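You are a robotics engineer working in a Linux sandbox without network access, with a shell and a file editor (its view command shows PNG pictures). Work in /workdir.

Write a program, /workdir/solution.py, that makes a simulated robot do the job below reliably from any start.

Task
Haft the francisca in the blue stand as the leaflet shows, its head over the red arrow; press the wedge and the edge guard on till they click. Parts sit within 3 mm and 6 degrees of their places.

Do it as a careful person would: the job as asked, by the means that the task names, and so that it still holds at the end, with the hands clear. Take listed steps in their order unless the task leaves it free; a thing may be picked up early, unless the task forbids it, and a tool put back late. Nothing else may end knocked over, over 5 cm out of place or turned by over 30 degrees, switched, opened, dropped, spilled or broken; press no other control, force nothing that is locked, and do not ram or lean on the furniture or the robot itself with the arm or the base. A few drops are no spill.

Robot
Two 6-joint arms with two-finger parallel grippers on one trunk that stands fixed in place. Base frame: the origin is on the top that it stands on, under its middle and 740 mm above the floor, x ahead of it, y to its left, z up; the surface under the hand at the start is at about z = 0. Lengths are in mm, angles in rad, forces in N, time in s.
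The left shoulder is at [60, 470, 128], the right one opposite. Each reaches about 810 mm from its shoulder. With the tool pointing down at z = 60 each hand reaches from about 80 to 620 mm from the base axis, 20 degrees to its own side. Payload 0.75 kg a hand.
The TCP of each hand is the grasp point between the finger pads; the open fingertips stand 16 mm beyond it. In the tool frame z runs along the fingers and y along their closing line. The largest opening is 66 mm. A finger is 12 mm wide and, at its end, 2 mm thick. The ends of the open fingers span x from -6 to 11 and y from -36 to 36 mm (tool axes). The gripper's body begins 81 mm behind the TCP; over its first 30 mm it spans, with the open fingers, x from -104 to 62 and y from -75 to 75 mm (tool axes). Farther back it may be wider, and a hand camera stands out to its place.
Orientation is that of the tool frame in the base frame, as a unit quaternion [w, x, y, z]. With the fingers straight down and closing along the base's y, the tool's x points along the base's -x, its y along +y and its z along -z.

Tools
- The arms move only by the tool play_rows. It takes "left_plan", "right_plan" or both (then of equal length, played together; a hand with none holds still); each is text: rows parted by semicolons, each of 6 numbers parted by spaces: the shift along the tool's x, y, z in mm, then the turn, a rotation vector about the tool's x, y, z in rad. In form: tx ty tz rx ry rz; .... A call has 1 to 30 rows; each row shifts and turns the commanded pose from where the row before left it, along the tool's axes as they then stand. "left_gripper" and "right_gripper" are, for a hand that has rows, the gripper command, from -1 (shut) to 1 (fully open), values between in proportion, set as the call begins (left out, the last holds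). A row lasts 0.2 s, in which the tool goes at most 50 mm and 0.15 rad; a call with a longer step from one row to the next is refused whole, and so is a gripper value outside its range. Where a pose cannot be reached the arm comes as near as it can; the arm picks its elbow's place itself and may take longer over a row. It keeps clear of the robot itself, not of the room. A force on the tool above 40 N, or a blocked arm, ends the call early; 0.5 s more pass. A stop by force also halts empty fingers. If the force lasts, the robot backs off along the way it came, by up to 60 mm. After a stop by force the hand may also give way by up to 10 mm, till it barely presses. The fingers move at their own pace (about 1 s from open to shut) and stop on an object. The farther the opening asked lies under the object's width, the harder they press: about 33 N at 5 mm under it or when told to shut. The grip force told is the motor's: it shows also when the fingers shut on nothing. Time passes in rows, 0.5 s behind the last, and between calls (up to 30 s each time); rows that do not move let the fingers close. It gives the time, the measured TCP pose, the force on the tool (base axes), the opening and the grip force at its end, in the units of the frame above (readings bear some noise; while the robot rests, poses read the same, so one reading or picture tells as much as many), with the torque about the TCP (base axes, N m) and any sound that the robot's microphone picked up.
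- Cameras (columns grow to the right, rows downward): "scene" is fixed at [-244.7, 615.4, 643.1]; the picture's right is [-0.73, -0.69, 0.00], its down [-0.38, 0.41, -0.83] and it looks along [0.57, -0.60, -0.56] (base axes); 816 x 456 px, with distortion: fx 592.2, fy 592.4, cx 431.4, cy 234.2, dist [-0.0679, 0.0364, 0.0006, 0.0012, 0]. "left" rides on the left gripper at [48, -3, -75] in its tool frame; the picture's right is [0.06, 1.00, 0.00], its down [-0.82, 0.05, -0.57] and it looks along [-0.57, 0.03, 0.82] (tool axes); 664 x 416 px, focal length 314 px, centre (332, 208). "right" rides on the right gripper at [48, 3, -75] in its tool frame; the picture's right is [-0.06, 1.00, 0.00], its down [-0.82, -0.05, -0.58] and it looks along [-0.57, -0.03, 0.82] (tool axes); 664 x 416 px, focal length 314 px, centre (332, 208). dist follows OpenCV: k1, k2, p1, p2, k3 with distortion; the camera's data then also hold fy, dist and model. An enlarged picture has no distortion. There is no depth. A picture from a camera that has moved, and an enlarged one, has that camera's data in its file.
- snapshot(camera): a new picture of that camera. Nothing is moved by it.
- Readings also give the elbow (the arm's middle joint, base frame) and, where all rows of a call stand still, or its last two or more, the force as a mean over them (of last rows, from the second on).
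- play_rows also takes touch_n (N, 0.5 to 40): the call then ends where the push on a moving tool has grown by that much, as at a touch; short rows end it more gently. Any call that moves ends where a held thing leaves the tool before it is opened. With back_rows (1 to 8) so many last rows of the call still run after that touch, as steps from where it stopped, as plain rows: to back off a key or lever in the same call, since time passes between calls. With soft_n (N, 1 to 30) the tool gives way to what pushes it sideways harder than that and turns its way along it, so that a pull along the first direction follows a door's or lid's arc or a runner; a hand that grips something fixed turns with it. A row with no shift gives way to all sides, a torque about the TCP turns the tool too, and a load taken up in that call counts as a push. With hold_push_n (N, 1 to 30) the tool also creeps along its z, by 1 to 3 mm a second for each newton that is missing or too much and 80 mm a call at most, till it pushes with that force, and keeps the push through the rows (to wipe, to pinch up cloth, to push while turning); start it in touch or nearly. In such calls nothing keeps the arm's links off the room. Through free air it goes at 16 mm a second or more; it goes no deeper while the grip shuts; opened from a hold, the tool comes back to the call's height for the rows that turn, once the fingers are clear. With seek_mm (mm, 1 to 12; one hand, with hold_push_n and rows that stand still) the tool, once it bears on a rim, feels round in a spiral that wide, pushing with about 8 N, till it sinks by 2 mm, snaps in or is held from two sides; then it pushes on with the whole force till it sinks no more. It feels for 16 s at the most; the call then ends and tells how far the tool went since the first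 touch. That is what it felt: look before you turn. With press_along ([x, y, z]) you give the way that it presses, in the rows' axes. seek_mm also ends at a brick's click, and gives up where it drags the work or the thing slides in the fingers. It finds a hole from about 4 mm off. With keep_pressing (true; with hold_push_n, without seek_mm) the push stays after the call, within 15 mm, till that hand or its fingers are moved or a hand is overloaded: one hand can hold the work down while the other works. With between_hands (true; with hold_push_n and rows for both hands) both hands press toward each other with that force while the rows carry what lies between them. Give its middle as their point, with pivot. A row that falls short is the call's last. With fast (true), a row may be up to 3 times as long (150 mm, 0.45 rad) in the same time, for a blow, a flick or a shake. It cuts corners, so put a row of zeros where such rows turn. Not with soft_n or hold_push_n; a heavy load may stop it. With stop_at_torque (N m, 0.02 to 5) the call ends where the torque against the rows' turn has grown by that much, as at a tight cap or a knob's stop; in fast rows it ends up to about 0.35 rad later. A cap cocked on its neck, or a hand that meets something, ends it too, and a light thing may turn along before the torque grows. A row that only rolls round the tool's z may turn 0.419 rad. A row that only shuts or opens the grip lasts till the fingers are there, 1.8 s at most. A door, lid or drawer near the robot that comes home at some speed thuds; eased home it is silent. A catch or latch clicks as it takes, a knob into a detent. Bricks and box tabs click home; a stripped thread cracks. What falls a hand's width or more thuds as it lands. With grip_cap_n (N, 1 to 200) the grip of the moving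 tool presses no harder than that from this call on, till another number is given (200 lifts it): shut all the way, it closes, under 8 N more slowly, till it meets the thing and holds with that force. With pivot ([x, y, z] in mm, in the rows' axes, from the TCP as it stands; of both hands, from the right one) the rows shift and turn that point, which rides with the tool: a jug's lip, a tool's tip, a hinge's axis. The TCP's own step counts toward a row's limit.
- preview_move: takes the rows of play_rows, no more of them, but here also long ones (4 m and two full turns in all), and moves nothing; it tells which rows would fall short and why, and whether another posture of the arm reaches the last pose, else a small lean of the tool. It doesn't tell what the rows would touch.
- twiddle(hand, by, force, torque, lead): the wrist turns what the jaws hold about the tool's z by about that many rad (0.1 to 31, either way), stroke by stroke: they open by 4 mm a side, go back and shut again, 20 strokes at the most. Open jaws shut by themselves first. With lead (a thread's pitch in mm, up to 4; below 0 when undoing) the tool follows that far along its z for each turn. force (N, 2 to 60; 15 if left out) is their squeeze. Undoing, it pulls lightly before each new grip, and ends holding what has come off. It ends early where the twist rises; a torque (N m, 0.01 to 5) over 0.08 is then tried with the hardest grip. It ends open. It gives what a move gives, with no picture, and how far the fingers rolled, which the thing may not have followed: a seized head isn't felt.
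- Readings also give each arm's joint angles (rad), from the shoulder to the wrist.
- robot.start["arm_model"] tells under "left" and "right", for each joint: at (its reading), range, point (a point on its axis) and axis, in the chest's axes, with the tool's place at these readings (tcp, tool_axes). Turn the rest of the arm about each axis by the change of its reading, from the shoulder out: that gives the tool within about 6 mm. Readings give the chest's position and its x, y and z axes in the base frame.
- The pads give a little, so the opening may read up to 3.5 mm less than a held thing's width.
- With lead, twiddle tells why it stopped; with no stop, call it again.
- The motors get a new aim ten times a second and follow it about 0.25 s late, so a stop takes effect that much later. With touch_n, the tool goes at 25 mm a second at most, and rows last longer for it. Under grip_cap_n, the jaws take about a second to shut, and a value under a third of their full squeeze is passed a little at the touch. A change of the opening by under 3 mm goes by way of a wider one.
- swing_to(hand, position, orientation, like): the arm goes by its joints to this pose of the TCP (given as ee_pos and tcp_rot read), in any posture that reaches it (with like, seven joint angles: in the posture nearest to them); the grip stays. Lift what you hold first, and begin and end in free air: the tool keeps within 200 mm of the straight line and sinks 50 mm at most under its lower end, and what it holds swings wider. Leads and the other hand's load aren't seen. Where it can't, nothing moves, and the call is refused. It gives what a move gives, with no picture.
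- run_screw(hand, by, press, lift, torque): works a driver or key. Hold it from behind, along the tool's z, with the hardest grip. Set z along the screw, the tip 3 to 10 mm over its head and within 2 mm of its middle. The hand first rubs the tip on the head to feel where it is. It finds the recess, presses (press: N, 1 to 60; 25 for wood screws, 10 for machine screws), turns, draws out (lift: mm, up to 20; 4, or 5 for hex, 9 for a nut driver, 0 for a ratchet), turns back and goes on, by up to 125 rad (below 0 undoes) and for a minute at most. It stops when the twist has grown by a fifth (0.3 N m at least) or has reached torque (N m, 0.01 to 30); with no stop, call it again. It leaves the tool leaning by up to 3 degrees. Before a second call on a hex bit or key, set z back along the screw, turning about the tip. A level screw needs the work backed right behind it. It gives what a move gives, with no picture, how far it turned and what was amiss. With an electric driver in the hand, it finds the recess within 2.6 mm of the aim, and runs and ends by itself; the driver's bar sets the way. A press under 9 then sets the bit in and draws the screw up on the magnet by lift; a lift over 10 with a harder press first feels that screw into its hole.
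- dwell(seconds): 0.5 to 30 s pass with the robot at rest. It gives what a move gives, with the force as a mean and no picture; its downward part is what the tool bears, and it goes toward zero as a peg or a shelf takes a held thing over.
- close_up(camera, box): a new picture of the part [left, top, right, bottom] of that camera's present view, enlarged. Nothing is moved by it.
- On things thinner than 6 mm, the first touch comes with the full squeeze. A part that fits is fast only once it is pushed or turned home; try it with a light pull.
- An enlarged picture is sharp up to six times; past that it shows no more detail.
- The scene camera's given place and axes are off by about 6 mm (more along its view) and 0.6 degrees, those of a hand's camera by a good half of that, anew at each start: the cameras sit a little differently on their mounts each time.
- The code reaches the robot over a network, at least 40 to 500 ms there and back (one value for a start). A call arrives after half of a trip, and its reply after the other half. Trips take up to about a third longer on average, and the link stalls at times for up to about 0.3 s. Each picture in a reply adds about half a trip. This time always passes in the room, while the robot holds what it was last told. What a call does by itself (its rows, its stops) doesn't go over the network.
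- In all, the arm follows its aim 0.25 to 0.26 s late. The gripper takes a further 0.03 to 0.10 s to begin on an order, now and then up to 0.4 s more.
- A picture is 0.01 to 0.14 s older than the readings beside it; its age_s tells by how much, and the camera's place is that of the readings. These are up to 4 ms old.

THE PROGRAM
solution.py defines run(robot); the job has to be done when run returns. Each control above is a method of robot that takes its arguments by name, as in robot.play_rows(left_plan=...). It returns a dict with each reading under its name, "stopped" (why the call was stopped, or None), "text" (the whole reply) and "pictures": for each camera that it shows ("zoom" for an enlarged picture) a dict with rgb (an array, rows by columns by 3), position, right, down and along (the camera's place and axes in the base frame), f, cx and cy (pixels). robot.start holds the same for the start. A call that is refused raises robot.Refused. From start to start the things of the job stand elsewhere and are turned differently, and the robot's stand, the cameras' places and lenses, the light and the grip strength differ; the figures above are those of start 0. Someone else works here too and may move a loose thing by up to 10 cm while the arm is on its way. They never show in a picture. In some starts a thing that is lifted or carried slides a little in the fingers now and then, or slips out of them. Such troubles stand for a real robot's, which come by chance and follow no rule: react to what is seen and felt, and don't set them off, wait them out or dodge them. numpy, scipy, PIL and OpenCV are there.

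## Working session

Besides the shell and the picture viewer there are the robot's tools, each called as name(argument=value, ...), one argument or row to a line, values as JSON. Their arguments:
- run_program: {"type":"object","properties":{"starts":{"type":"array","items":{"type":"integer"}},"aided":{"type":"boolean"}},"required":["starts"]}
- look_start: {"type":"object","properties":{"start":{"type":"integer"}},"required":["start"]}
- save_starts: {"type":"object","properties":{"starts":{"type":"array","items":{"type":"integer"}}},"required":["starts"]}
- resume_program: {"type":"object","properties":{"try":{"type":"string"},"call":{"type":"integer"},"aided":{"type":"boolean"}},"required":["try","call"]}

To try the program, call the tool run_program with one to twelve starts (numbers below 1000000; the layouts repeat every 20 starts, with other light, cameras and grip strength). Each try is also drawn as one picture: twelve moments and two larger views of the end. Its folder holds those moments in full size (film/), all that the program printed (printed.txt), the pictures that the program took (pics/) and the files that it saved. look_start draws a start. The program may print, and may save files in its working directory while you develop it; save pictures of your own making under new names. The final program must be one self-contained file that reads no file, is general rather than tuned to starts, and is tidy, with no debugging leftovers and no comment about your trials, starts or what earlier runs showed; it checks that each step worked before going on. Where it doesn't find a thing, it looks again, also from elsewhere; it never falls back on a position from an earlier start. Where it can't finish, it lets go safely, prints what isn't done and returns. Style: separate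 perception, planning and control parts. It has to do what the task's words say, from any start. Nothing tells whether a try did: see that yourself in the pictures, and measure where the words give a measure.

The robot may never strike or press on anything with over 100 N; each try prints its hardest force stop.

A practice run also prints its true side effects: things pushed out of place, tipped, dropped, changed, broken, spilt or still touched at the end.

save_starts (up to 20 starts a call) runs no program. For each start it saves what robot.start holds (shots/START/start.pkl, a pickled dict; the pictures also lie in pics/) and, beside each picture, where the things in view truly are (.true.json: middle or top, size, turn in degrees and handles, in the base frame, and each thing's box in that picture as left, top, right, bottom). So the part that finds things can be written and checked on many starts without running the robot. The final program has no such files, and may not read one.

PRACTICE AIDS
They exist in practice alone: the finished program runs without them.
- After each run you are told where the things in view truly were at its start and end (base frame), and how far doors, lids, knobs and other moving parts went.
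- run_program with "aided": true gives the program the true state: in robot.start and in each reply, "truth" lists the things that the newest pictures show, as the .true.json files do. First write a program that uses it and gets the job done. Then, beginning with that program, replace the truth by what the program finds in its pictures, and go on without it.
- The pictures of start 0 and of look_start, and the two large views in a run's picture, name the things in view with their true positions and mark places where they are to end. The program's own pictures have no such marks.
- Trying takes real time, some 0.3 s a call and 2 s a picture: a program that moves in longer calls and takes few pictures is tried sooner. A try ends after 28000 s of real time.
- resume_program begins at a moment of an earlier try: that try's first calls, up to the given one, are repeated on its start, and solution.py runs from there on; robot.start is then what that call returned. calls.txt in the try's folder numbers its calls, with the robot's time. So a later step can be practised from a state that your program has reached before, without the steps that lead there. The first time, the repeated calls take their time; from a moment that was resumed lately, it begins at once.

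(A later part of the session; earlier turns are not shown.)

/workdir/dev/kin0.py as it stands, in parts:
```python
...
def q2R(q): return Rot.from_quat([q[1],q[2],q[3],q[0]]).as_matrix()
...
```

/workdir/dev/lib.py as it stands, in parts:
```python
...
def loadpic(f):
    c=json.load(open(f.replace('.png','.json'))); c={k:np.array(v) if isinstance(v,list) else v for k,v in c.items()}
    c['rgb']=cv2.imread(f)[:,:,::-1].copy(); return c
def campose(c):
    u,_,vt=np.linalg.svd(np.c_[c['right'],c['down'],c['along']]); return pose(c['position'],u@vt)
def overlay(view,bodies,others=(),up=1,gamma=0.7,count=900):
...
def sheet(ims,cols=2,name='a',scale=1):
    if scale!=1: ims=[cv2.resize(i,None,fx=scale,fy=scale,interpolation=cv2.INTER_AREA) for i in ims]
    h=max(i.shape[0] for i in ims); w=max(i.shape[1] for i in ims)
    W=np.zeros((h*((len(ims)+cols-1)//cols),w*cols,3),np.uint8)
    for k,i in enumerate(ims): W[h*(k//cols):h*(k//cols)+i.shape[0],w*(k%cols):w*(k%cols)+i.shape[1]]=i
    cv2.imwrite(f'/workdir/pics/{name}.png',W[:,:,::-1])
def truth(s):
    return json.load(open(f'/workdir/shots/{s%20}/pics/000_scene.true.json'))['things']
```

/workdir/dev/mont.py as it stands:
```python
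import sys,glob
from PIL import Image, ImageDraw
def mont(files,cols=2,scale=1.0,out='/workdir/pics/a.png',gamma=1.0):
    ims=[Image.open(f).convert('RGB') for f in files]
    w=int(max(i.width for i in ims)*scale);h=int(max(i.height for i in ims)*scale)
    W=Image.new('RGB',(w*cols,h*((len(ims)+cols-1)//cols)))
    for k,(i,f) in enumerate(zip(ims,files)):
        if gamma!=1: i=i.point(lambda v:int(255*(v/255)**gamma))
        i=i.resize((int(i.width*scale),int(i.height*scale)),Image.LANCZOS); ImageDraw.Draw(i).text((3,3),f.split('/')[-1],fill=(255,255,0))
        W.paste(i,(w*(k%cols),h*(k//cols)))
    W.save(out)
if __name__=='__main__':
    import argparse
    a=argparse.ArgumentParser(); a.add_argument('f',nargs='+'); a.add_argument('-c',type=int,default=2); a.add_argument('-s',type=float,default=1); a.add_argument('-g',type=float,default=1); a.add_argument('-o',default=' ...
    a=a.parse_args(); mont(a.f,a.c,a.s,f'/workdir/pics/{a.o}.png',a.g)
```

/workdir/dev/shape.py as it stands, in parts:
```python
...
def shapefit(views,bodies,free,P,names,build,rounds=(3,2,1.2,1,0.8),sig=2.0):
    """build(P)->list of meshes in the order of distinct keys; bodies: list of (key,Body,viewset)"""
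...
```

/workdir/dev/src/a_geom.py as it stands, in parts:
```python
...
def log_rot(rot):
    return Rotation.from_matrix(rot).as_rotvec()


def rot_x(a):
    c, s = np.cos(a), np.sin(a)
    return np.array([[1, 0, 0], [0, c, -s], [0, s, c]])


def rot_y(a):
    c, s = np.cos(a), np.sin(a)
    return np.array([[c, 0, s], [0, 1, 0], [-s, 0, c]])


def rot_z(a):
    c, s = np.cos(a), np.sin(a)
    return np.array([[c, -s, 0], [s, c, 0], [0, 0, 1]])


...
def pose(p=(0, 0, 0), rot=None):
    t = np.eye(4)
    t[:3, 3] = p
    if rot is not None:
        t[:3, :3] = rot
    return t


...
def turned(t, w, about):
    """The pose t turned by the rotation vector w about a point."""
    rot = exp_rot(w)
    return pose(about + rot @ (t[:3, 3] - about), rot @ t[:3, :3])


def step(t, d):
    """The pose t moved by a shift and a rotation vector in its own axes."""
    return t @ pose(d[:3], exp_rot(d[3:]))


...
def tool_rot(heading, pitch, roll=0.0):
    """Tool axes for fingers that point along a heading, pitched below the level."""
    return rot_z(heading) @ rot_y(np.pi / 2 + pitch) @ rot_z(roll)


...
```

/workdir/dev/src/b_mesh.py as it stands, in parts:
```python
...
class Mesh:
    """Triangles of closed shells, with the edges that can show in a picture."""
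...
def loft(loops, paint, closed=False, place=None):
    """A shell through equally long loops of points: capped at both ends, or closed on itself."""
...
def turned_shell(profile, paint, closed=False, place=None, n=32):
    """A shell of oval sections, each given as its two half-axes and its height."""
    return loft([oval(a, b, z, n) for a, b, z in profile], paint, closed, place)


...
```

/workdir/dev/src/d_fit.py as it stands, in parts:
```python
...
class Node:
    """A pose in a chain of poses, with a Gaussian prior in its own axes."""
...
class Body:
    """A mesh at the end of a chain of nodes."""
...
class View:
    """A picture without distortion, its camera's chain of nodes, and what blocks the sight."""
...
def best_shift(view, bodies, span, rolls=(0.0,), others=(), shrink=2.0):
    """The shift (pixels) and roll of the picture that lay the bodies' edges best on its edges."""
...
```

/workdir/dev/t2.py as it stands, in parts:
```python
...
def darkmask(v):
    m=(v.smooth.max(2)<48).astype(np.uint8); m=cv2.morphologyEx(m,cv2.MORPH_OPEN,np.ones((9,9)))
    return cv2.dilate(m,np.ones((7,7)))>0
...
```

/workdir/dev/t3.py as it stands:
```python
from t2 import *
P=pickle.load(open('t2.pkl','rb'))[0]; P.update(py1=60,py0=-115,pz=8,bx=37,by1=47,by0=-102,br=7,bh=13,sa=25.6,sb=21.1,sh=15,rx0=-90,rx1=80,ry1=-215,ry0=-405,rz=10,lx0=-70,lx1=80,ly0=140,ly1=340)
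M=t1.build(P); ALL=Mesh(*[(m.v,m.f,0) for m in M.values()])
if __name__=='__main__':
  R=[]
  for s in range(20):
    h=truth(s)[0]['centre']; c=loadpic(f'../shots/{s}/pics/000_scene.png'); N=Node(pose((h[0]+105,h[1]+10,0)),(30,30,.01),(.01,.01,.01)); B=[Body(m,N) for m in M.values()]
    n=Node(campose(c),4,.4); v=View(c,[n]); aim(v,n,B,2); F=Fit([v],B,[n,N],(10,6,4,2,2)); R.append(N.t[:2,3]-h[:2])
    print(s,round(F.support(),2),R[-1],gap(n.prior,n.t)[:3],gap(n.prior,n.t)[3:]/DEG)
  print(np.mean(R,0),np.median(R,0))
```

```bash
cd /workdir/dev; cat > t5.py <<'EOF'
from t3 import *
C=pickle.load(open('t4.pkl','rb'))
P.update(ia=20.2,ib=15.7,cx=-125,cw=24,cy0=-112,cy1=95,cz=6,cb=12,ct=25,cya=85,cyb=-80,cl=7,ck=5,
 hx=-55,hy=-255,hw=11,hl=20,hh=24,ex=30,ey=-255,ea=17,eb=12.5,eh=38,gx=45,gy=290,ga=13,gb=9,gh=24,
 Ba=18,Bb=13.5,Bz=70,Ma=15.5,Mb=11.3,Mz=238,Ta=13.5,Tb=9.3,L=312,Bc=2,Bd=3,Tc=2,Td=4,sw=3,sd=25,
 Ea=19.5,Eb=14,Eh=36,Ei=15,Ej=10.6,Ka=24.5,Kw=7,Kz0=1,Kz1=35,t0=7,t1=1.5,
 Ww=10,Wt=3.5,Wb=2,Wh=43,
 Ra=19,Rb=15,Ri=17,Rj=13,Rh=14,Ca=17,Cb=12.5,Ci=14.6,Cj=10.4,Ch=28,Ga=19,Gb=15,Gi=17,Gj=13,Gh=90,Ul=49,Uw=7.5,Uh=28,Us=21,Uv=7)
xs=[17,36,55,75,96,116.5]
for i,(a,b) in enumerate(zip([2.5,10,13,11.5,5,-4],[36,36,39.5,48.5,62,78.5])): P['lo%d'%i]=a; P['hi%d'%i]=b
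P.update(e0=116.5,e1=120.5,e2=123,e3=122.5,e4=119)
def build(P):
    g=type('g',(),P); M=t1.build(P)
    M['cradle']=Mesh(box(g.cx-g.cw,g.cx+g.cw,g.cy0,g.cy1,0,g.cz,WALNUT),*[s for y in(g.cya,g.cyb) for s in(box(g.cx-g.cw,g.cx+g.cw,y-g.cl,y+g.cl,g.cz,g.cb,2),box(g.cx-g.cw,g.cx-g.cw+g.ck,y-g.cl,y+g.cl,g.cb,g.ct,2),box(g.cx+g.cw-g.ck,g.cx+g.cw,y-g.cl,y+g.cl,g.cb,g.ct,2))])
    M['holder']=Mesh(box(g.hx-g.hw,g.hx+g.hw,g.hy-g.hl,g.hy+g.hl,10,g.hh,2))
    M['post']=Mesh(turned_shell([(g.eb,g.ea,10),(g.eb,g.ea,g.eh)],2,place=pose((g.ex,g.ey,0))))
    M['peg']=Mesh(turned_shell([(g.gb,g.ga,10),(g.gb,g.ga,g.gh)],2,place=pose((g.gx,g.gy,0))))
    M['haft']=Mesh(turned_shell([(g.Ba-g.Bc,g.Bb-g.Bc,0),(g.Ba,g.Bb,g.Bd),(g.Ba,g.Bb,g.Bz),(g.Ma,g.Mb,g.Bz),(g.Ma,g.Mb,g.Mz),(g.Ta,g.Tb,g.Mz),(g.Ta,g.Tb,g.L-g.Td),(g.Ta-g.Tc,g.Tb-g.Tc,g.L)],WOOD,n=48))
    secs=[]
    def sec(x,lo,hi): t=g.t0+(g.t1-g.t0)*(x-17)/105; return np.array([(x,-t,lo),(x,t,lo),(x,t,hi),(x,-t,hi)])
    ez=np.linspace(g.lo5,g.hi5,5)
    for i in range(6):
        lo,hi=P['lo%d'%i],P['hi%d'%i]; z=np.linspace(lo,hi,5); x=np.full(5,xs[i]) if i<5 else np.array([P['e%d'%k] for k in range(5)])
        t=g.t0+(g.t1-g.t0)*(xs[i]-17)/100+0*x
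        secs.append(np.vstack([np.c_[x,-t,z],np.c_[x,t,z][::-1]]))
    M['head']=Mesh(turned_shell([(g.Ea,g.Eb,0),(g.Ea,g.Eb,g.Eh),(g.Ei,g.Ej,g.Eh),(g.Ei,g.Ej,0)],STEEL,True),box(-g.Ka,-17,-g.Kw,g.Kw,g.Kz0,g.Kz1,STEEL),loft(secs,STEEL))
    M['wedge']=Mesh(loft([np.array([(-g.Ww,-t,z),(g.Ww,-t,z),(g.Ww,t,z),(-g.Ww,t,z)]) for t,z in((g.Wb,0),(g.Wt,g.Wh))],2))
    for k,c in(('ring','R'),('collar','C'),('grip','G')):
        a,b,i,j,h=[P[c+x] for x in 'abijh']; M[k]=Mesh(turned_shell([(a,b,-h/2),(a,b,h/2),(i,j,h/2),(i,j,-h/2)],5,True,n=48))
    M['guard']=Mesh(box(-g.Ul,g.Ul,-g.Uw,g.Uw,-14,g.Us-14,RED),box(-g.Ul+.3,g.Ul-.3,-g.Uv,g.Uv,g.Us-14,g.Uh-14,RED))
    return M
if __name__=='__main__':
    M=build(P); cams={}; V=[]; runs={}
    for f,(run,g,t) in C.items():
        n=cams.setdefault((run,g),Node(t,3,.5)); v=View(loadpic(f),[n]); v.name=f
        if '003_' not in run: v.blind=darkmask(v)
        V.append(v); runs.setdefault(int(run.split('start')[1]),[]).append(v)
    O=Node(np.eye(4)); bodies=[(k,Body(M[k],O),V) for k in('stand','L','R','cradle','holder','post','peg')]; free=list(cams.values())
    for s,vs in runs.items():
        T=truth(s); S=np.array(T[0]['centre'])+[125,26,-25]
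        n=Node(pose((-125,130,25),rot_x(np.pi/2)@rot_z(.17)),2,(1,1,6)); bodies.append(('haft',Body(M['haft'],n),vs)); free.append(n)
        n=Node(pose((30,-255,38),rot_z(-89*DEG)@rot_y(1*DEG)),2,2); bodies.append(('head',Body(M['head'],n),vs)); free.append(n)
        n=Node(pose((-55.5,-255,10),rot_z(-90*DEG)),(1,1,.1),2); bodies.append(('wedge',Body(M['wedge'],n),vs)); free.append(n)
        for t in T:
            k=t['name'].split()[-1]
            if k in('ring','collar','grip','guard') and (t['tilt']==0 or k=='guard'):
                n=Node(pose(t['centre']-S,rot_z(t['yaw']*DEG)@rot_x(-t['tilt']*DEG)),1,1); bodies.append((k,Body(M[k],n),vs)); free.append(n)
    names=[n for n in P if n not in('px','Wh','Rh','Ch','Gh','rz','pz')]
    for r in((4,3,2),(1.5,1,.8)): shapefit(V,bodies,free,P,names,build,r,1.5) if r[0]<2 or 1 else 0
    for k,b,vs in bodies[7:]: print(k,b.t[:3,3],log_rot(b.chain[0].prior[:3,:3].T@b.t[:3,:3])/DEG) if k in('haft','head','wedge') else 0
    def ov(n): v=[v for v in V if n in v.name][0]; return overlay(v,[b for k,b,vs in bodies if v in vs])
    sheet([ov(n) for n in('3_start19/pics/004','3_start19/pics/006','start2/pics/008','3_start19/pics/009','5_start19/pics/019','start2/pics/007')])
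    pickle.dump(P,open('t5.pkl','wb'))
EOF
time python3 t5.py | tail -n 11
```

```text
py1=60.14(0.03) py0=-115.30(0.04) bx=37.01(0.02) by1=47.14(0.04) by0=-102.40(0.04) br=7.21(0.02) bh=12.88(0.03) sa=25.89(0.03) sb=21.33(0.03) sh=15.76(0.03) ia=20.39(0.05) ib=15.66(0.05) a0=-43.13(0.06) a1=-76.71(0.05) a2=-101.48(0.09) aw=5.89(0.02) ah=17.02(0.06) rx0=-90.41(0.04) rx1=79.77(0.07) ry1=-216.16(0.06) ry0=-406.26(0.11) lx0=-69.87(0.04) lx1=79.81(0.06) ly0=140.61(0.05) ly1=340.00(0.15) cx=-126.33(0.03) cw=21.18(0.02) cy0=-115.60(0.07) cy1=93.42(0.20) cz=5.10(0.04) cb=8.64(0.06) ct=25.57(0.06) cya=83.36(0.07) cyb=-82.16(0.06) cl=5.67(0.03) ck=4.04(0.04) hx=-52.64(0.06) hy=-255.91(0.08) hw=9.49(0.04) hl=19.87(0.04) hh=23.67(0.06) ex=34.95(0.08) ey=-255.91(0.08) ea=17.95(0.05) eb=13.75(0.09) eh=34.36(0.09) gx=44.36(0.14) gy=290.84(0.23) ga=11.92(0.19) gb=6.97(0.13) gh=24.24(0.18) Ba=20.73(0.03) Bb=12.29(0.09) Bz=66.99(0.63) Ma=17.51(0.02) Mb=10.23(0.07) Mz=234.42(0.63) Ta=14.63(0.02) Tb=10.03(0.07) L=310.92(0.63) Bc=-0.01(0.26) Bd=-1.39(0.64) Tc=3.49(0.05) Td=9.48(0.22) sw=3.00(1.50) sd=25.00(1.50) Ea=19.51(0.05) Eb=13.87(0.05) Eh=37.19(0.10) Ei=11.61(0.06) Ej=14.08(0.06) Ka=22.95(0.05) Kw=7.94(0.06) Kz0=1.55(0.13) Kz1=36.10(0.13) t0=7.88(0.05) t1=1.71(0.04) Ww=10.02(0.06) Wt=-0.06(0.07) Wb=0.06(0.12) Ra=17.65(0.06) Rb=13.97(0.06) Ri=17.79(0.07) Rj=13.77(0.05) Ca=15.81(0.06) Cb=10.82(0.03) Ci=15.89(0.07) Cj=10.83(0.03) Ga=18.39(0.04) Gb=14.60(0.05) Gi=16.13(0.12) Gj=14.44(0.10) Ul=49.92(0.05) Uw=5.90(0.05) Uh=32.54(0.06) Us=24.23(0.05) Uv=5.98(0.03) lo0=2.86(0.16) hi0=34.64(0.16) lo1=11.43(0.13) hi1=36.44(0.14) lo2=15.38(0.15) hi2=43.75(0.16) lo3=14.34(0.20) hi3=55.64(0.22) lo4=6.89(0.24) hi4=70.16(0.27) lo5=-2.36(0.31) hi5=81.21(0.29) e0=116.50(0.14) e1=120.28(0.10) e2=121.75(0.10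) e3=120.55(0.11) e4=117.16(0.14)
{'L': 0.63, 'peg': 0.57, 'wedge': 0.67, 'R': 0.66, 'guard': 0.57, 'head': 0.58, 'holder': 0.52, 'grip': 0.71, 'ring': 0.57, 'post': 0.68, 'haft': 0.49, 'cradle': 0.29, 'stand': 0.73, 'collar': 0.56}
haft [-122.98  128.23   24.4 ] [-0.05  0.07  5.16]
head [  34.81 -256.02   35.42] [ 0.2  -0.34 -1.13]
wedge [ -51.65 -256.26   10.22] [ 4.05 -0.47  0.77]
haft [-119.85  132.49   21.78] [0.76 0.47 9.25]
head [  35.22 -255.65   34.34] [ 0.08 -0.24 -1.28]
wedge [ -53.23 -257.35   10.15] [ 1.82 -1.42  0.33]
haft [-122.16  129.29   22.58] [-0.47  0.12 11.84]
head [  35.07 -256.06   34.66] [ 0.18 -0.69 -0.86]
wedge [ -51.51 -254.73   10.28] [ 3.93 -1.38 -2.2 ]
real	1m19.516s
user	1m43.017s
sys	0m6.037s
```

View /workdir/pics/a.png

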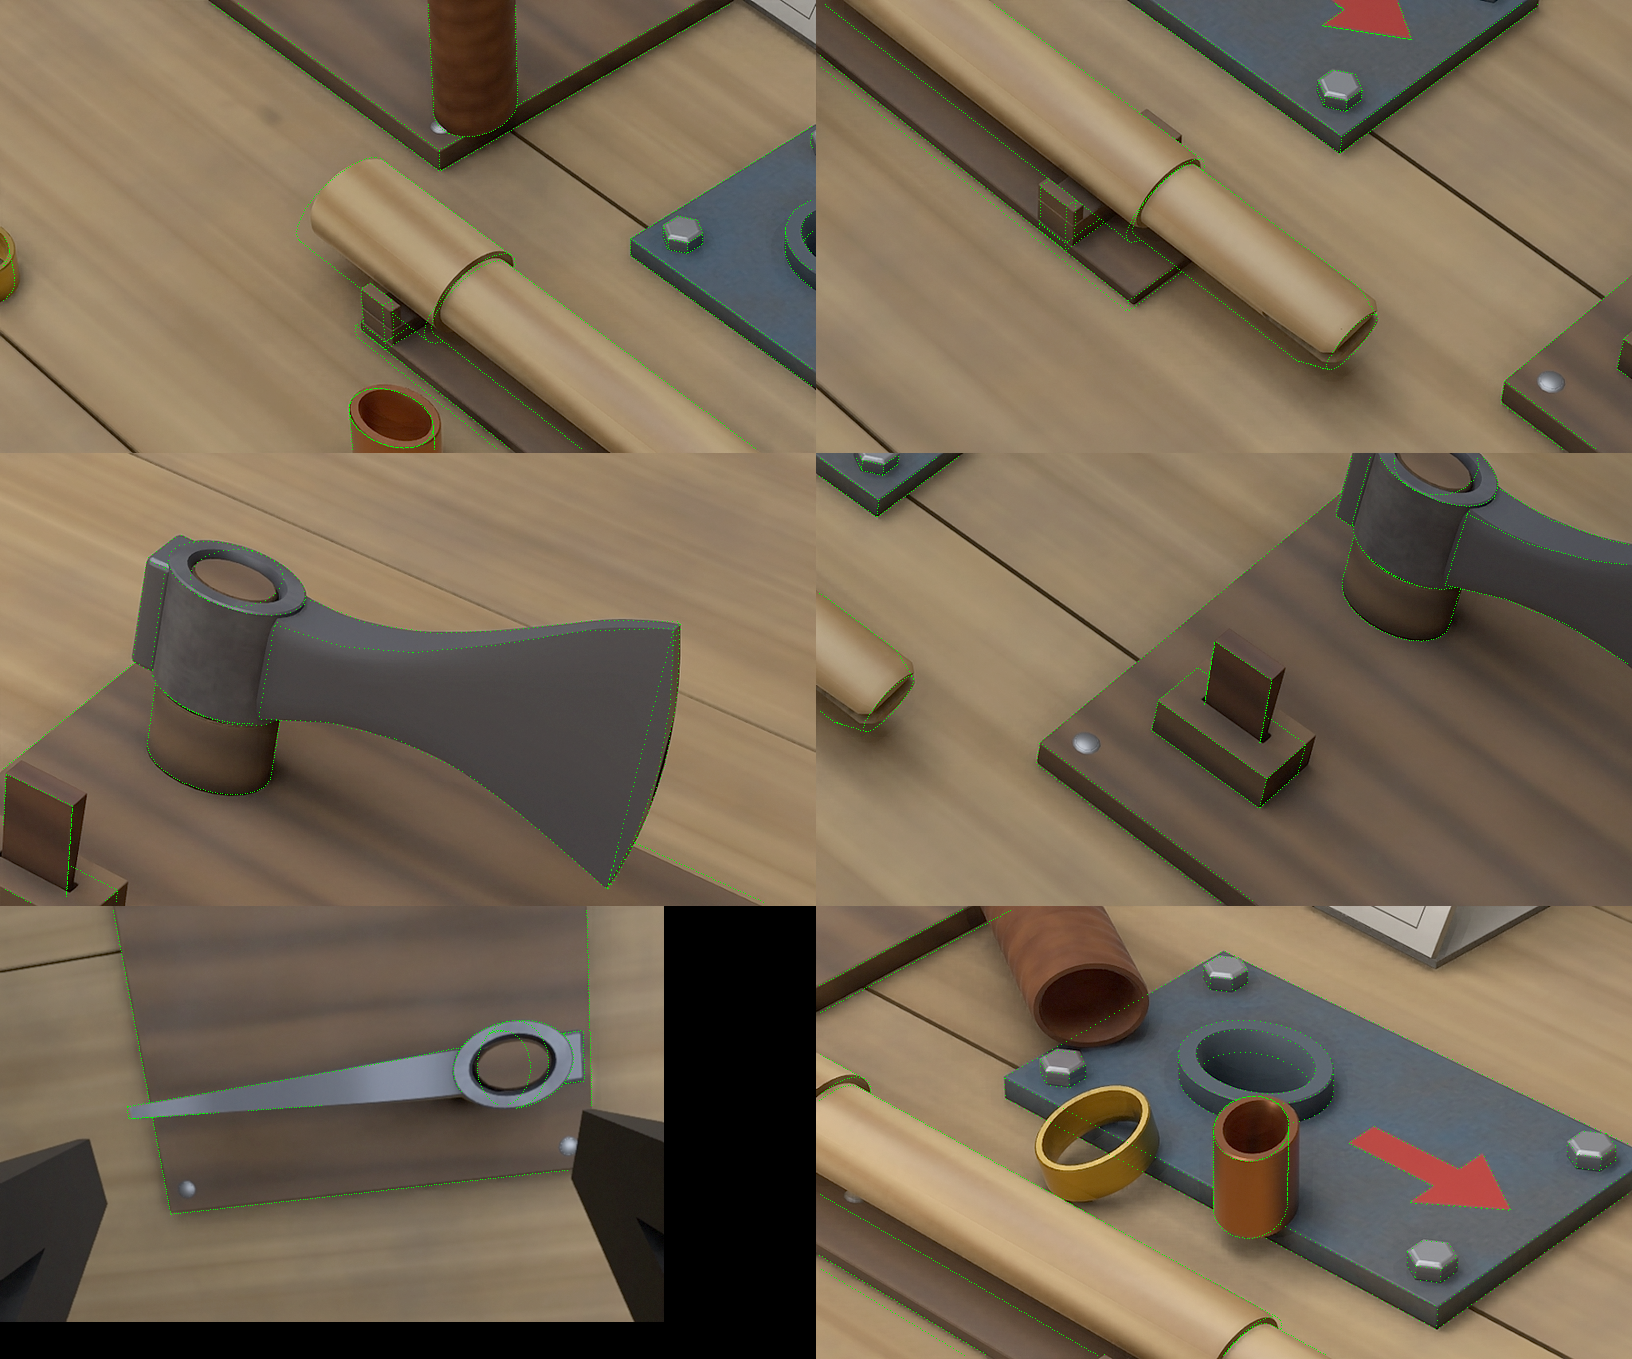

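```bash
cd /workdir/dev; python3 - <<'EOF'
import re
s=open('t5.py').read()
s=s.replace("cx=-125,cw=24,cy0=-112,cy1=95,cz=6,cb=12,ct=25,cya=85,cyb=-80,cl=7,ck=5,","cx=-120,cw=24,cy0=-115,cy1=91,cz=6,cb=13,ct=22,cya=84,cyb=-81,cl=7,ck=4.5,")
s=s.replace("hx=-55,hy=-255,hw=11,hl=20,hh=24,ex=30,ey=-255,ea=17,eb=12.5,eh=38","hx=-50,hy=-255,hw=11,hl=20,hh=24,ex=35,ey=-255,ea=18,eb=13.7,eh=34.5")
s=s.replace("Bz=70,Ma=15.5,Mb=11.3,Mz=238,Ta=13.5,Tb=9.3,L=312,Bc=2,Bd=3,Tc=2,Td=4","Bz=68,Ma=15.2,Mb=11,Mz=236,Ta=13,Tb=8.8,L=312,Bc=2,Bd=3,Tc=2,Td=5").replace("Eh=36,Ei=15,Ej=10.6,Ka=24.5,Kw=7","Eh=37,Ei=15,Ej=10.6,Ka=23,Kw=8")
s=s.replace("zip([2.5,10,13,11.5,5,-4],[36,36,39.5,48.5,62,78.5])","zip([2.9,11.4,15.4,14.3,6.9,-2.4],[34.6,36.4,43.7,55.6,70,81])").replace("e1=120.5,e2=123,e3=122.5,e4=119","e1=120.3,e2=121.7,e3=120.5,e4=117.2")
s=s.replace("[125,26,-25]","[120,26,-25]").replace("pose((-125,130,25),rot_x(np.pi/2)@rot_z(.17)),2,(1,1,6)","pose((-120,130,25),rot_x(np.pi/2)@rot_z(.17)),1,(.3,.3,4)").replace("pose((30,-255,38),rot_z(-89*DEG)","pose((35,-255,34.5),rot_z(-90*DEG)").replace("(-55.5,-255,10)","(-50.5,-255,10)")
s=s.replace("('px','Wh','Rh','Ch','Gh','rz','pz')","('py1','py0','rx0','rx1','ry0','ry1','lx0','lx1','ly0','ly1','Wh','Rh','Ch','Gh','rz','pz','L','sw','sd')")
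s=s.replace("for r in((4,3,2),(1.5,1,.8)): shapefit(V,bodies,free,P,names,build,r,1.5) if r[0]<2 or 1 else 0","shapefit(V,bodies,free,P,[],build,(2,1.5)); shapefit(V,bodies,free,P,names,build,(1.2,1,.8,.6),.3)")
open('t5.py','w').write(s)
EOF
time python3 t5.py | tail -n 11
```

```text
px=50.09(0.01) bx=37.08(0.02) by1=46.94(0.03) by0=-102.01(0.03) br=7.23(0.02) bh=12.80(0.03) sa=25.80(0.03) sb=21.38(0.03) sh=15.66(0.02) ia=20.28(0.05) ib=15.71(0.05) a0=-42.99(0.06) a1=-76.44(0.04) a2=-101.12(0.08) aw=5.91(0.02) ah=17.06(0.06) cx=-119.99(0.02) cw=24.07(0.01) cy0=-114.54(0.04) cy1=91.75(0.21) cz=3.81(0.03) cb=13.32(0.04) ct=20.32(0.04) cya=85.14(0.05) cyb=-79.67(0.04) cl=7.70(0.02) ck=4.38(0.03) hx=-50.15(0.04) hy=-254.85(0.03) hw=11.96(0.03) hl=19.89(0.03) hh=23.52(0.05) ex=34.99(0.06) ey=-255.03(0.04) ea=17.93(0.04) eb=13.79(0.08) eh=34.20(0.07) gx=45.15(0.11) gy=290.75(0.16) ga=11.52(0.16) gb=7.99(0.12) gh=23.84(0.14) Ba=17.98(0.02) Bb=13.28(0.06) Bz=68.07(0.07) Ma=15.01(0.01) Mb=10.61(0.06) Mz=235.30(0.05) Ta=12.51(0.02) Tb=8.40(0.06) Bc=1.98(0.10) Bd=3.25(0.16) Tc=2.21(0.05) Td=5.25(0.16) Ea=19.73(0.05) Eb=13.56(0.04) Eh=37.54(0.08) Ei=14.02(0.06) Ej=9.78(0.05) Ka=22.96(0.05) Kw=7.89(0.06) Kz0=1.76(0.12) Kz1=36.07(0.11) t0=7.90(0.05) t1=1.74(0.04) Ww=10.01(0.04) Wt=3.51(0.04) Wb=0.48(0.14) Ra=18.59(0.05) Rb=14.67(0.04) Ri=16.19(0.07) Rj=12.24(0.05) Ca=16.29(0.05) Cb=12.32(0.03) Ci=13.58(0.07) Cj=9.34(0.04) Ga=18.39(0.04) Gb=14.60(0.05) Gi=16.37(0.11) Gj=12.48(0.11) Ul=49.09(0.05) Uw=6.53(0.05) Uh=27.50(0.05) Us=20.54(0.04) Uv=6.61(0.03) lo0=2.91(0.14) hi0=34.50(0.13) lo1=11.43(0.11) hi1=36.31(0.10) lo2=15.27(0.11) hi2=43.55(0.10) lo3=14.28(0.14) hi3=55.40(0.12) lo4=6.80(0.16) hi4=69.82(0.15) lo5=-2.17(0.19) hi5=80.20(0.16) e0=116.45(0.12) e1=120.13(0.09) e2=121.41(0.09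) e3=120.18(0.09) e4=116.48(0.10)
{'holder': 0.69, 'wedge': 0.73, 'stand': 0.73, 'ring': 0.62, 'peg': 0.56, 'head': 0.63, 'R': 0.63, 'guard': 0.69, 'L': 0.6, 'cradle': 0.67, 'haft': 0.75, 'grip': 0.71, 'post': 0.77, 'collar': 0.75}
haft [-120.07  130.3    24.76] [-0.05 -0.03  2.29]
head [  35.08 -254.85   34.76] [-0.14 -0.35 -0.06]
wedge [ -49.95 -254.87    9.94] [ 1.66 -0.05  0.35]
haft [-119.57  131.08   24.35] [0.08 0.03 2.7 ]
head [  35.15 -254.66   34.47] [-0.49 -0.35 -0.15]
wedge [ -50.2  -254.88   10.01] [1.68 0.07 0.39]
haft [-120.14  130.1    25.03] [-0.08 -0.01  1.87]
head [  34.85 -255.04   34.49] [ 0.38 -0.5   0.29]
wedge [ -49.53 -255.4     9.96] [ 1.94 -0.38 -0.37]
real	0m53.898s
user	1m9.344s
sys	0m3.207s
```

View /workdir/pics/a.png

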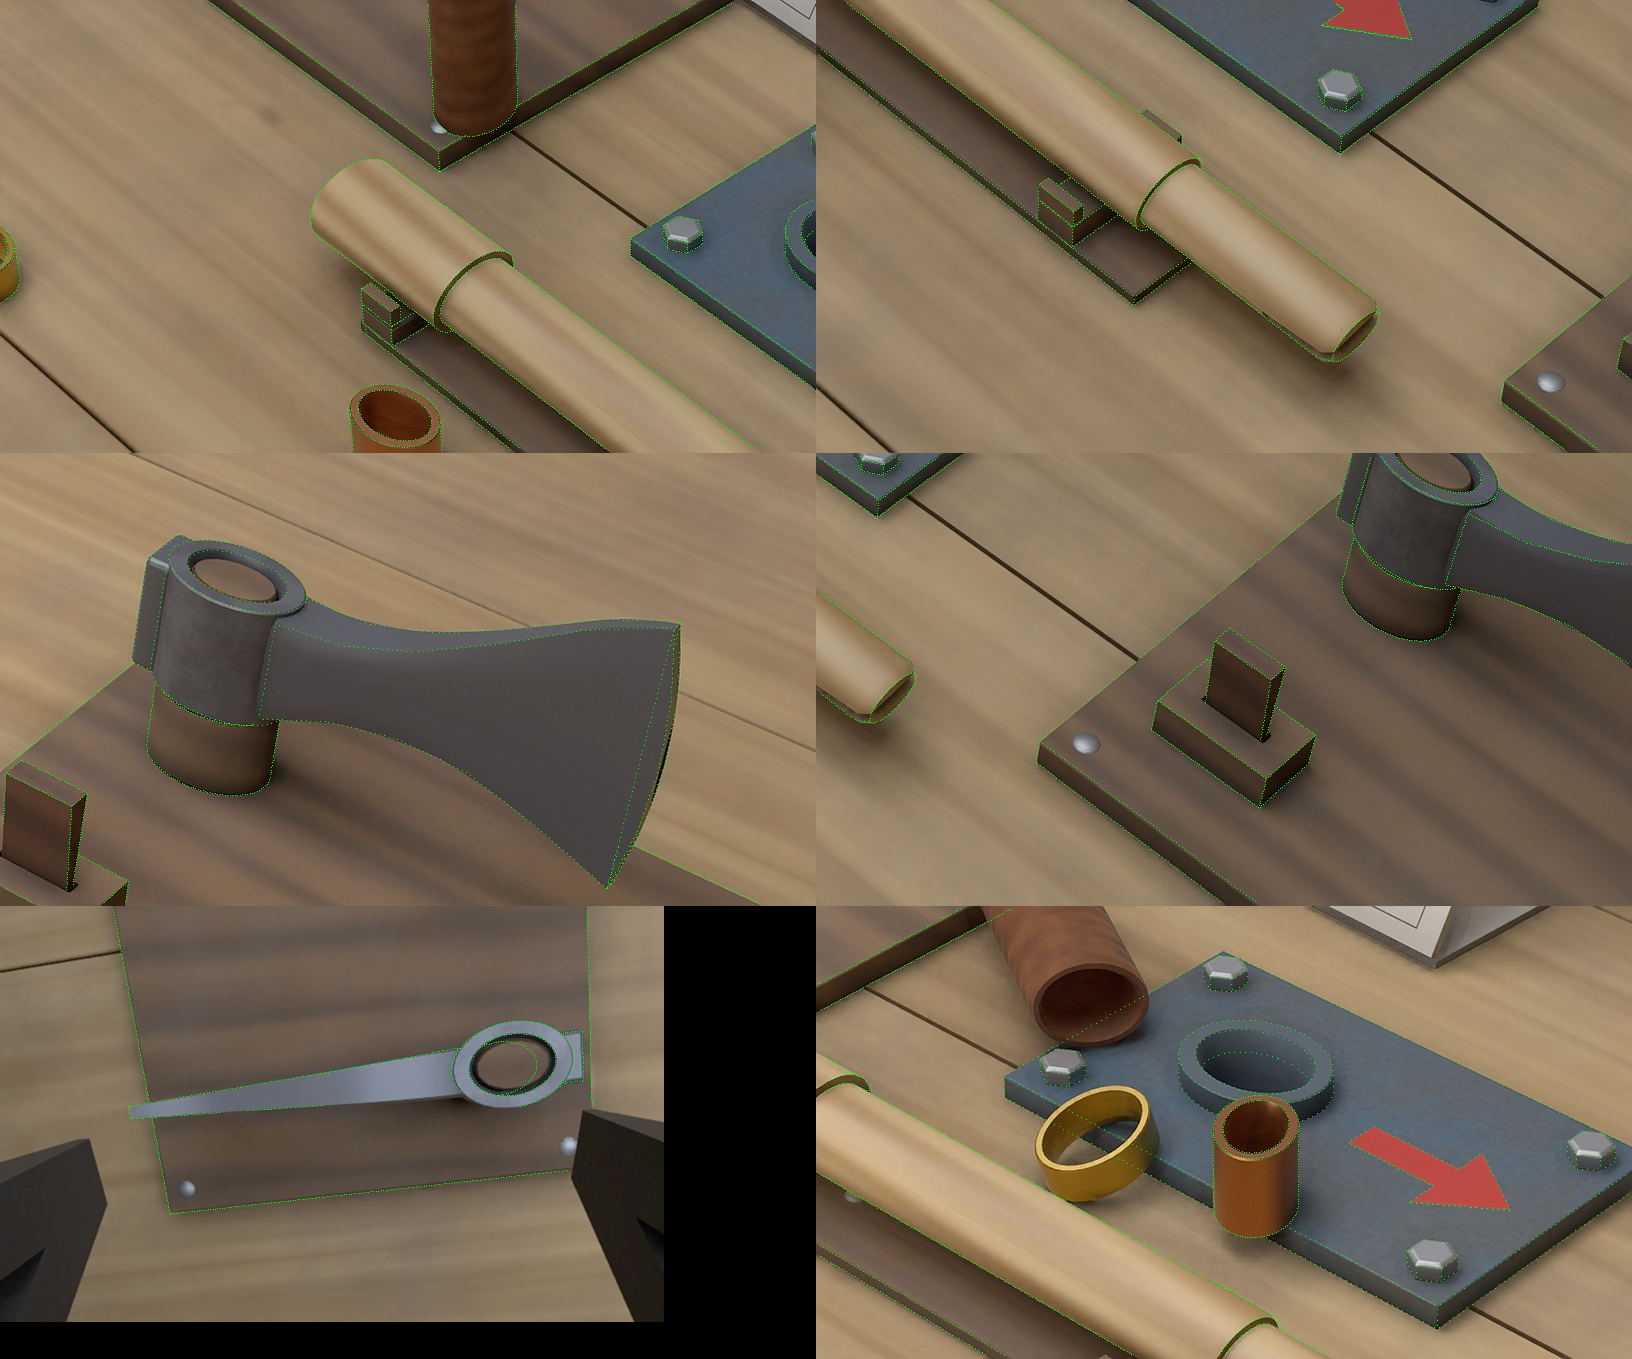

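```bash
cd /workdir/dev; python3 mont.py ../runs/005_start19/pics/{037_left,041_left,038_zoom,043_zoom,032_zoom}.png ../runs/004_start17/pics/060_right.png -c 2 -s 1.2 -g 0.45; python3 - <<'EOF'
import pickle
L=pickle.load(open('../runs/005_start19/log.pkl','rb'))
for i,(n,k,r) in enumerate(L):
    if i>25: print(i,n,r.get('left_gripper_width'),r.get('left_grasp_force'),r.get('left_ee_pos'),r.get('left_tcp_rot'))
EOF
```

```text
26 snapshot None None None None
27 close_up None None None None
28 play_rows 33.0 0.1 [301.6, 153.8, 201.0] [0.001, -0.001, 1.0, 0.001]
29 play_rows 0.0 23.1 [301.4, 152.9, 200.6] [0.0, -0.001, 1.0, 0.0]
30 play_rows 0.0 23.1 [301.4, 152.8, 200.7] [0.001, -0.001, 1.0, 0.0]
31 snapshot None None None None
32 close_up None None None None
33 play_rows 32.9 0.1 [300.9, 152.5, 200.8] [0.0, 0.7, 0.714, 0.003]
34 snapshot None None None None
35 close_up None None None None
36 close_up None None None None
```

View /workdir/pics/a.png

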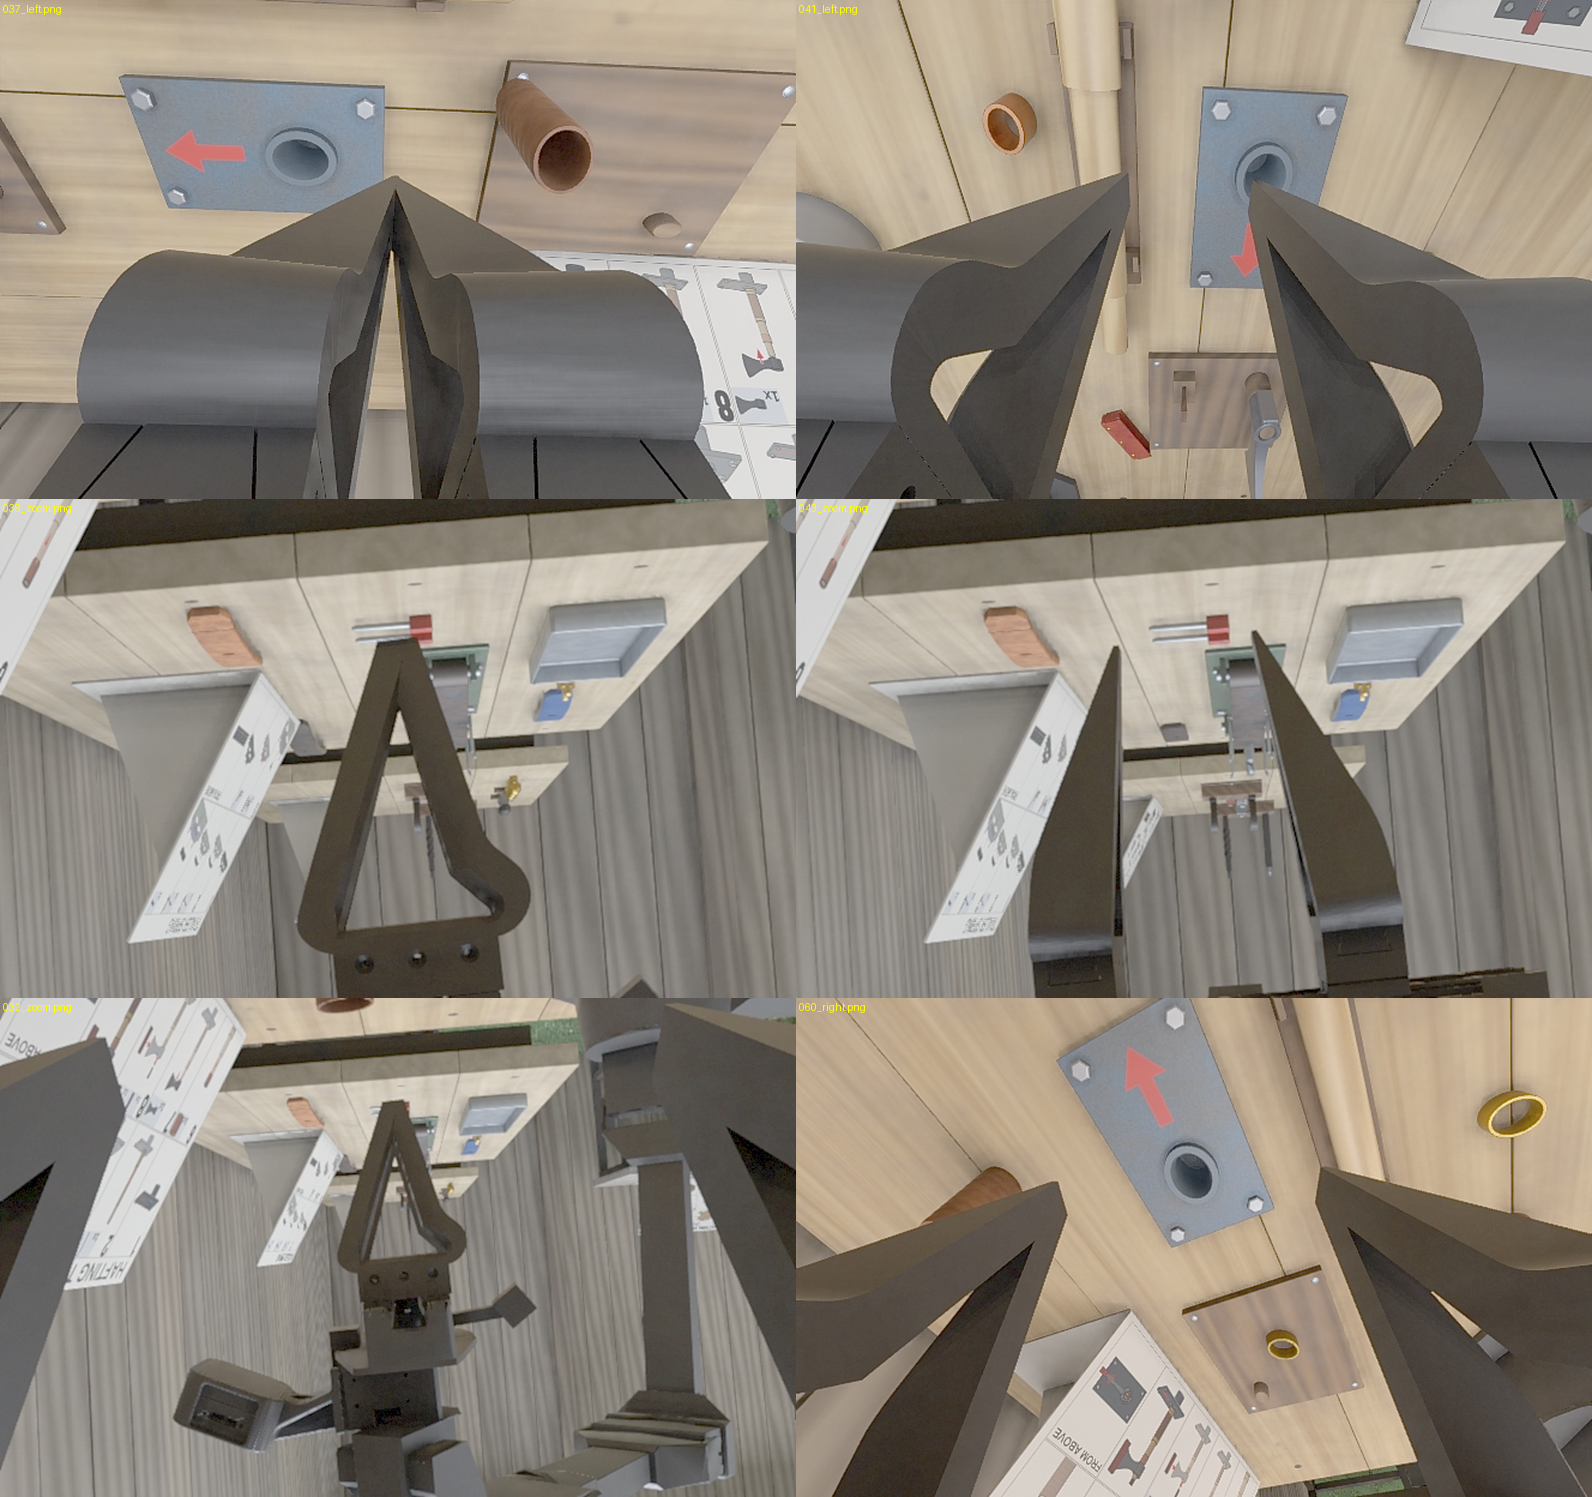

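```bash
cd /workdir/dev; cat > t6.py <<'EOF'
from shape import *
from kin0 import q2R
def toolpose(d,h): return pose(d[h+'_ee_pos'],q2R(d[h+'_tcp_rot']))
S=[pickle.load(open(f'../shots/{s}/start.pkl','rb')) for s in range(20)]
MT={}
for h in HANDS:
    T=[inv(toolpose(d,h))@campose(d['pictures'][h]) for d in S]; g=np.array([gap(T[0],t) for t in T]); MT[h]=step(T[0],g.mean(0))
    print(h,MT[h][:3,3],np.round(log_rot(MT[h][:3,:3]),4).tolist(),g.std(0)[:3],g.std(0)[3:]/DEG)
zs=[16,-36,-41,-49,-56,-61,-81]
P=dict(z0=16,yi0=0,yi1=1.5)
for i,(a,b,c) in enumerate([(-3,7.5,1.5),(-20,22,21),(-22,29,23),(-25,32,24),(-26,29,24),(-19,22,24),(-19,22,24)]): P.update({'a%d'%i:a,'b%d'%i:b,'c%d'%i:c})
P['z1']=-36
def build(P):
    M={}
    for s in(1,-1):
        L=[]
        for i,z in enumerate(zs):
            z=P.get('z%d'%i,z); yi=P['yi0']+(P['yi1']-P['yi0'])*(16-z)/52; a,b,c=P['a%d'%i],P['b%d'%i],P['c%d'%i]
            L.append(np.array([(a,s*yi,z),(b,s*yi,z),(b,s*c,z),(a,s*c,z)]))
        M[s]=Mesh(loft(L,BLACK))
    return M
M=build(P); V=[];B=[];free=[];mounts={}
def add(v,w,*ch):
    V.append(v); bs=[(s,Body(M[s],*ch,Node(pose((0,s*w/2,0)))),[v]) for s in(1,-1)]; B.extend(bs); return [b for _,b,_ in bs]
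def shift(v,n,bs):
    sh,_,sc=best_shift(v,bs,30); n.t=step(n.t,np.r_[-sh/v.f*80,0,0,0,0])
for s,d in enumerate(S):
    for h in HANDS:
        n=Node(MT[h],2.5,.3); v=View(d['pictures'][h],[n]); shift(v,n,add(v,66)); free.append(n); mounts[s,h]=n
R='../runs/005_start19/pics/'
add(View(loadpic(R+'037_left.png'),[mounts[19,'left']]),0); add(View(loadpic(R+'041_left.png'),[mounts[19,'left']]),33)
for f,w,t in(('038',0,pose((301.4,152.8,200.7),tool_rot(0,np.pi/2))),('043',33,pose((300.9,152.5,200.8),q2R([0,.7,.714,.003])))):
    c=loadpic(R+f+'_zoom.png'); n=Node(campose(c),15,4); v=View(c,[n]); bs=add(v,w,Node(t)); free.append(n)
    sh,roll,_=best_shift(v,bs,150,np.arange(-8,9,2)*DEG,shrink=4); n.t=turned(n.t,v.t[:3,:3]@np.array([sh[1]/v.f,-sh[0]/v.f,-roll]),v.t[:3,3])
shapefit(V,B,free,P,[],build,(3,2)); shapefit(V,B,free,P,[n for n in P if n!='z0'],build,(3,2,1.5,1,1),1.)
g=np.array([gap(n.prior,n.t) for n in mounts.values()]); print(g.mean(0)[:3],g.std(0)[:3],g.mean(0)[3:]/DEG,g.std(0)[3:]/DEG)
sheet([overlay(v,[b for k,b,vs in B if v in vs],gamma=.5) for v in [V[0],V[3]]+V[-4:]])
EOF
time python3 t6.py
```

```text
left [ 47.82  -3.08 -74.87] [-0.49, -0.4616, 1.4591] [0.81 0.81 0.57] [0.06 0.07 0.05]
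right [ 47.88   2.99 -75.09] [-0.4695, -0.4979, 1.5746] [0.62 0.39 0.32] [0.05 0.08 0.05]

{1: 0.25, -1: 0.24}
yi0=-0.44(0.03) yi1=2.31(0.03) a0=-0.91(0.24) b0=8.86(0.24) c0=0.62(0.10) a1=-15.27(0.23) b1=20.74(0.23) c1=21.27(0.09) a2=-22.76(0.26) b2=28.49(0.23) c2=22.11(0.24) a3=-28.56(0.28) b3=32.15(0.23) c3=23.31(0.18) a4=-25.33(0.45) b4=29.71(0.23) c4=22.93(0.12) a5=-18.22(0.39) b5=22.05(0.24) c5=24.40(0.10) a6=-17.90(0.66) b6=20.78(0.42) c6=22.28(0.22) z1=-37.73(0.06)
{1: 0.47, -1: 0.53}
[ 0.48  0.55 -0.9 ] [1.59 2.49 2.81] [ 0.01 -0.02  0.23] [0.35 0.35 0.51]
real	0m7.307s
user	0m6.974s
sys	0m0.724s
```

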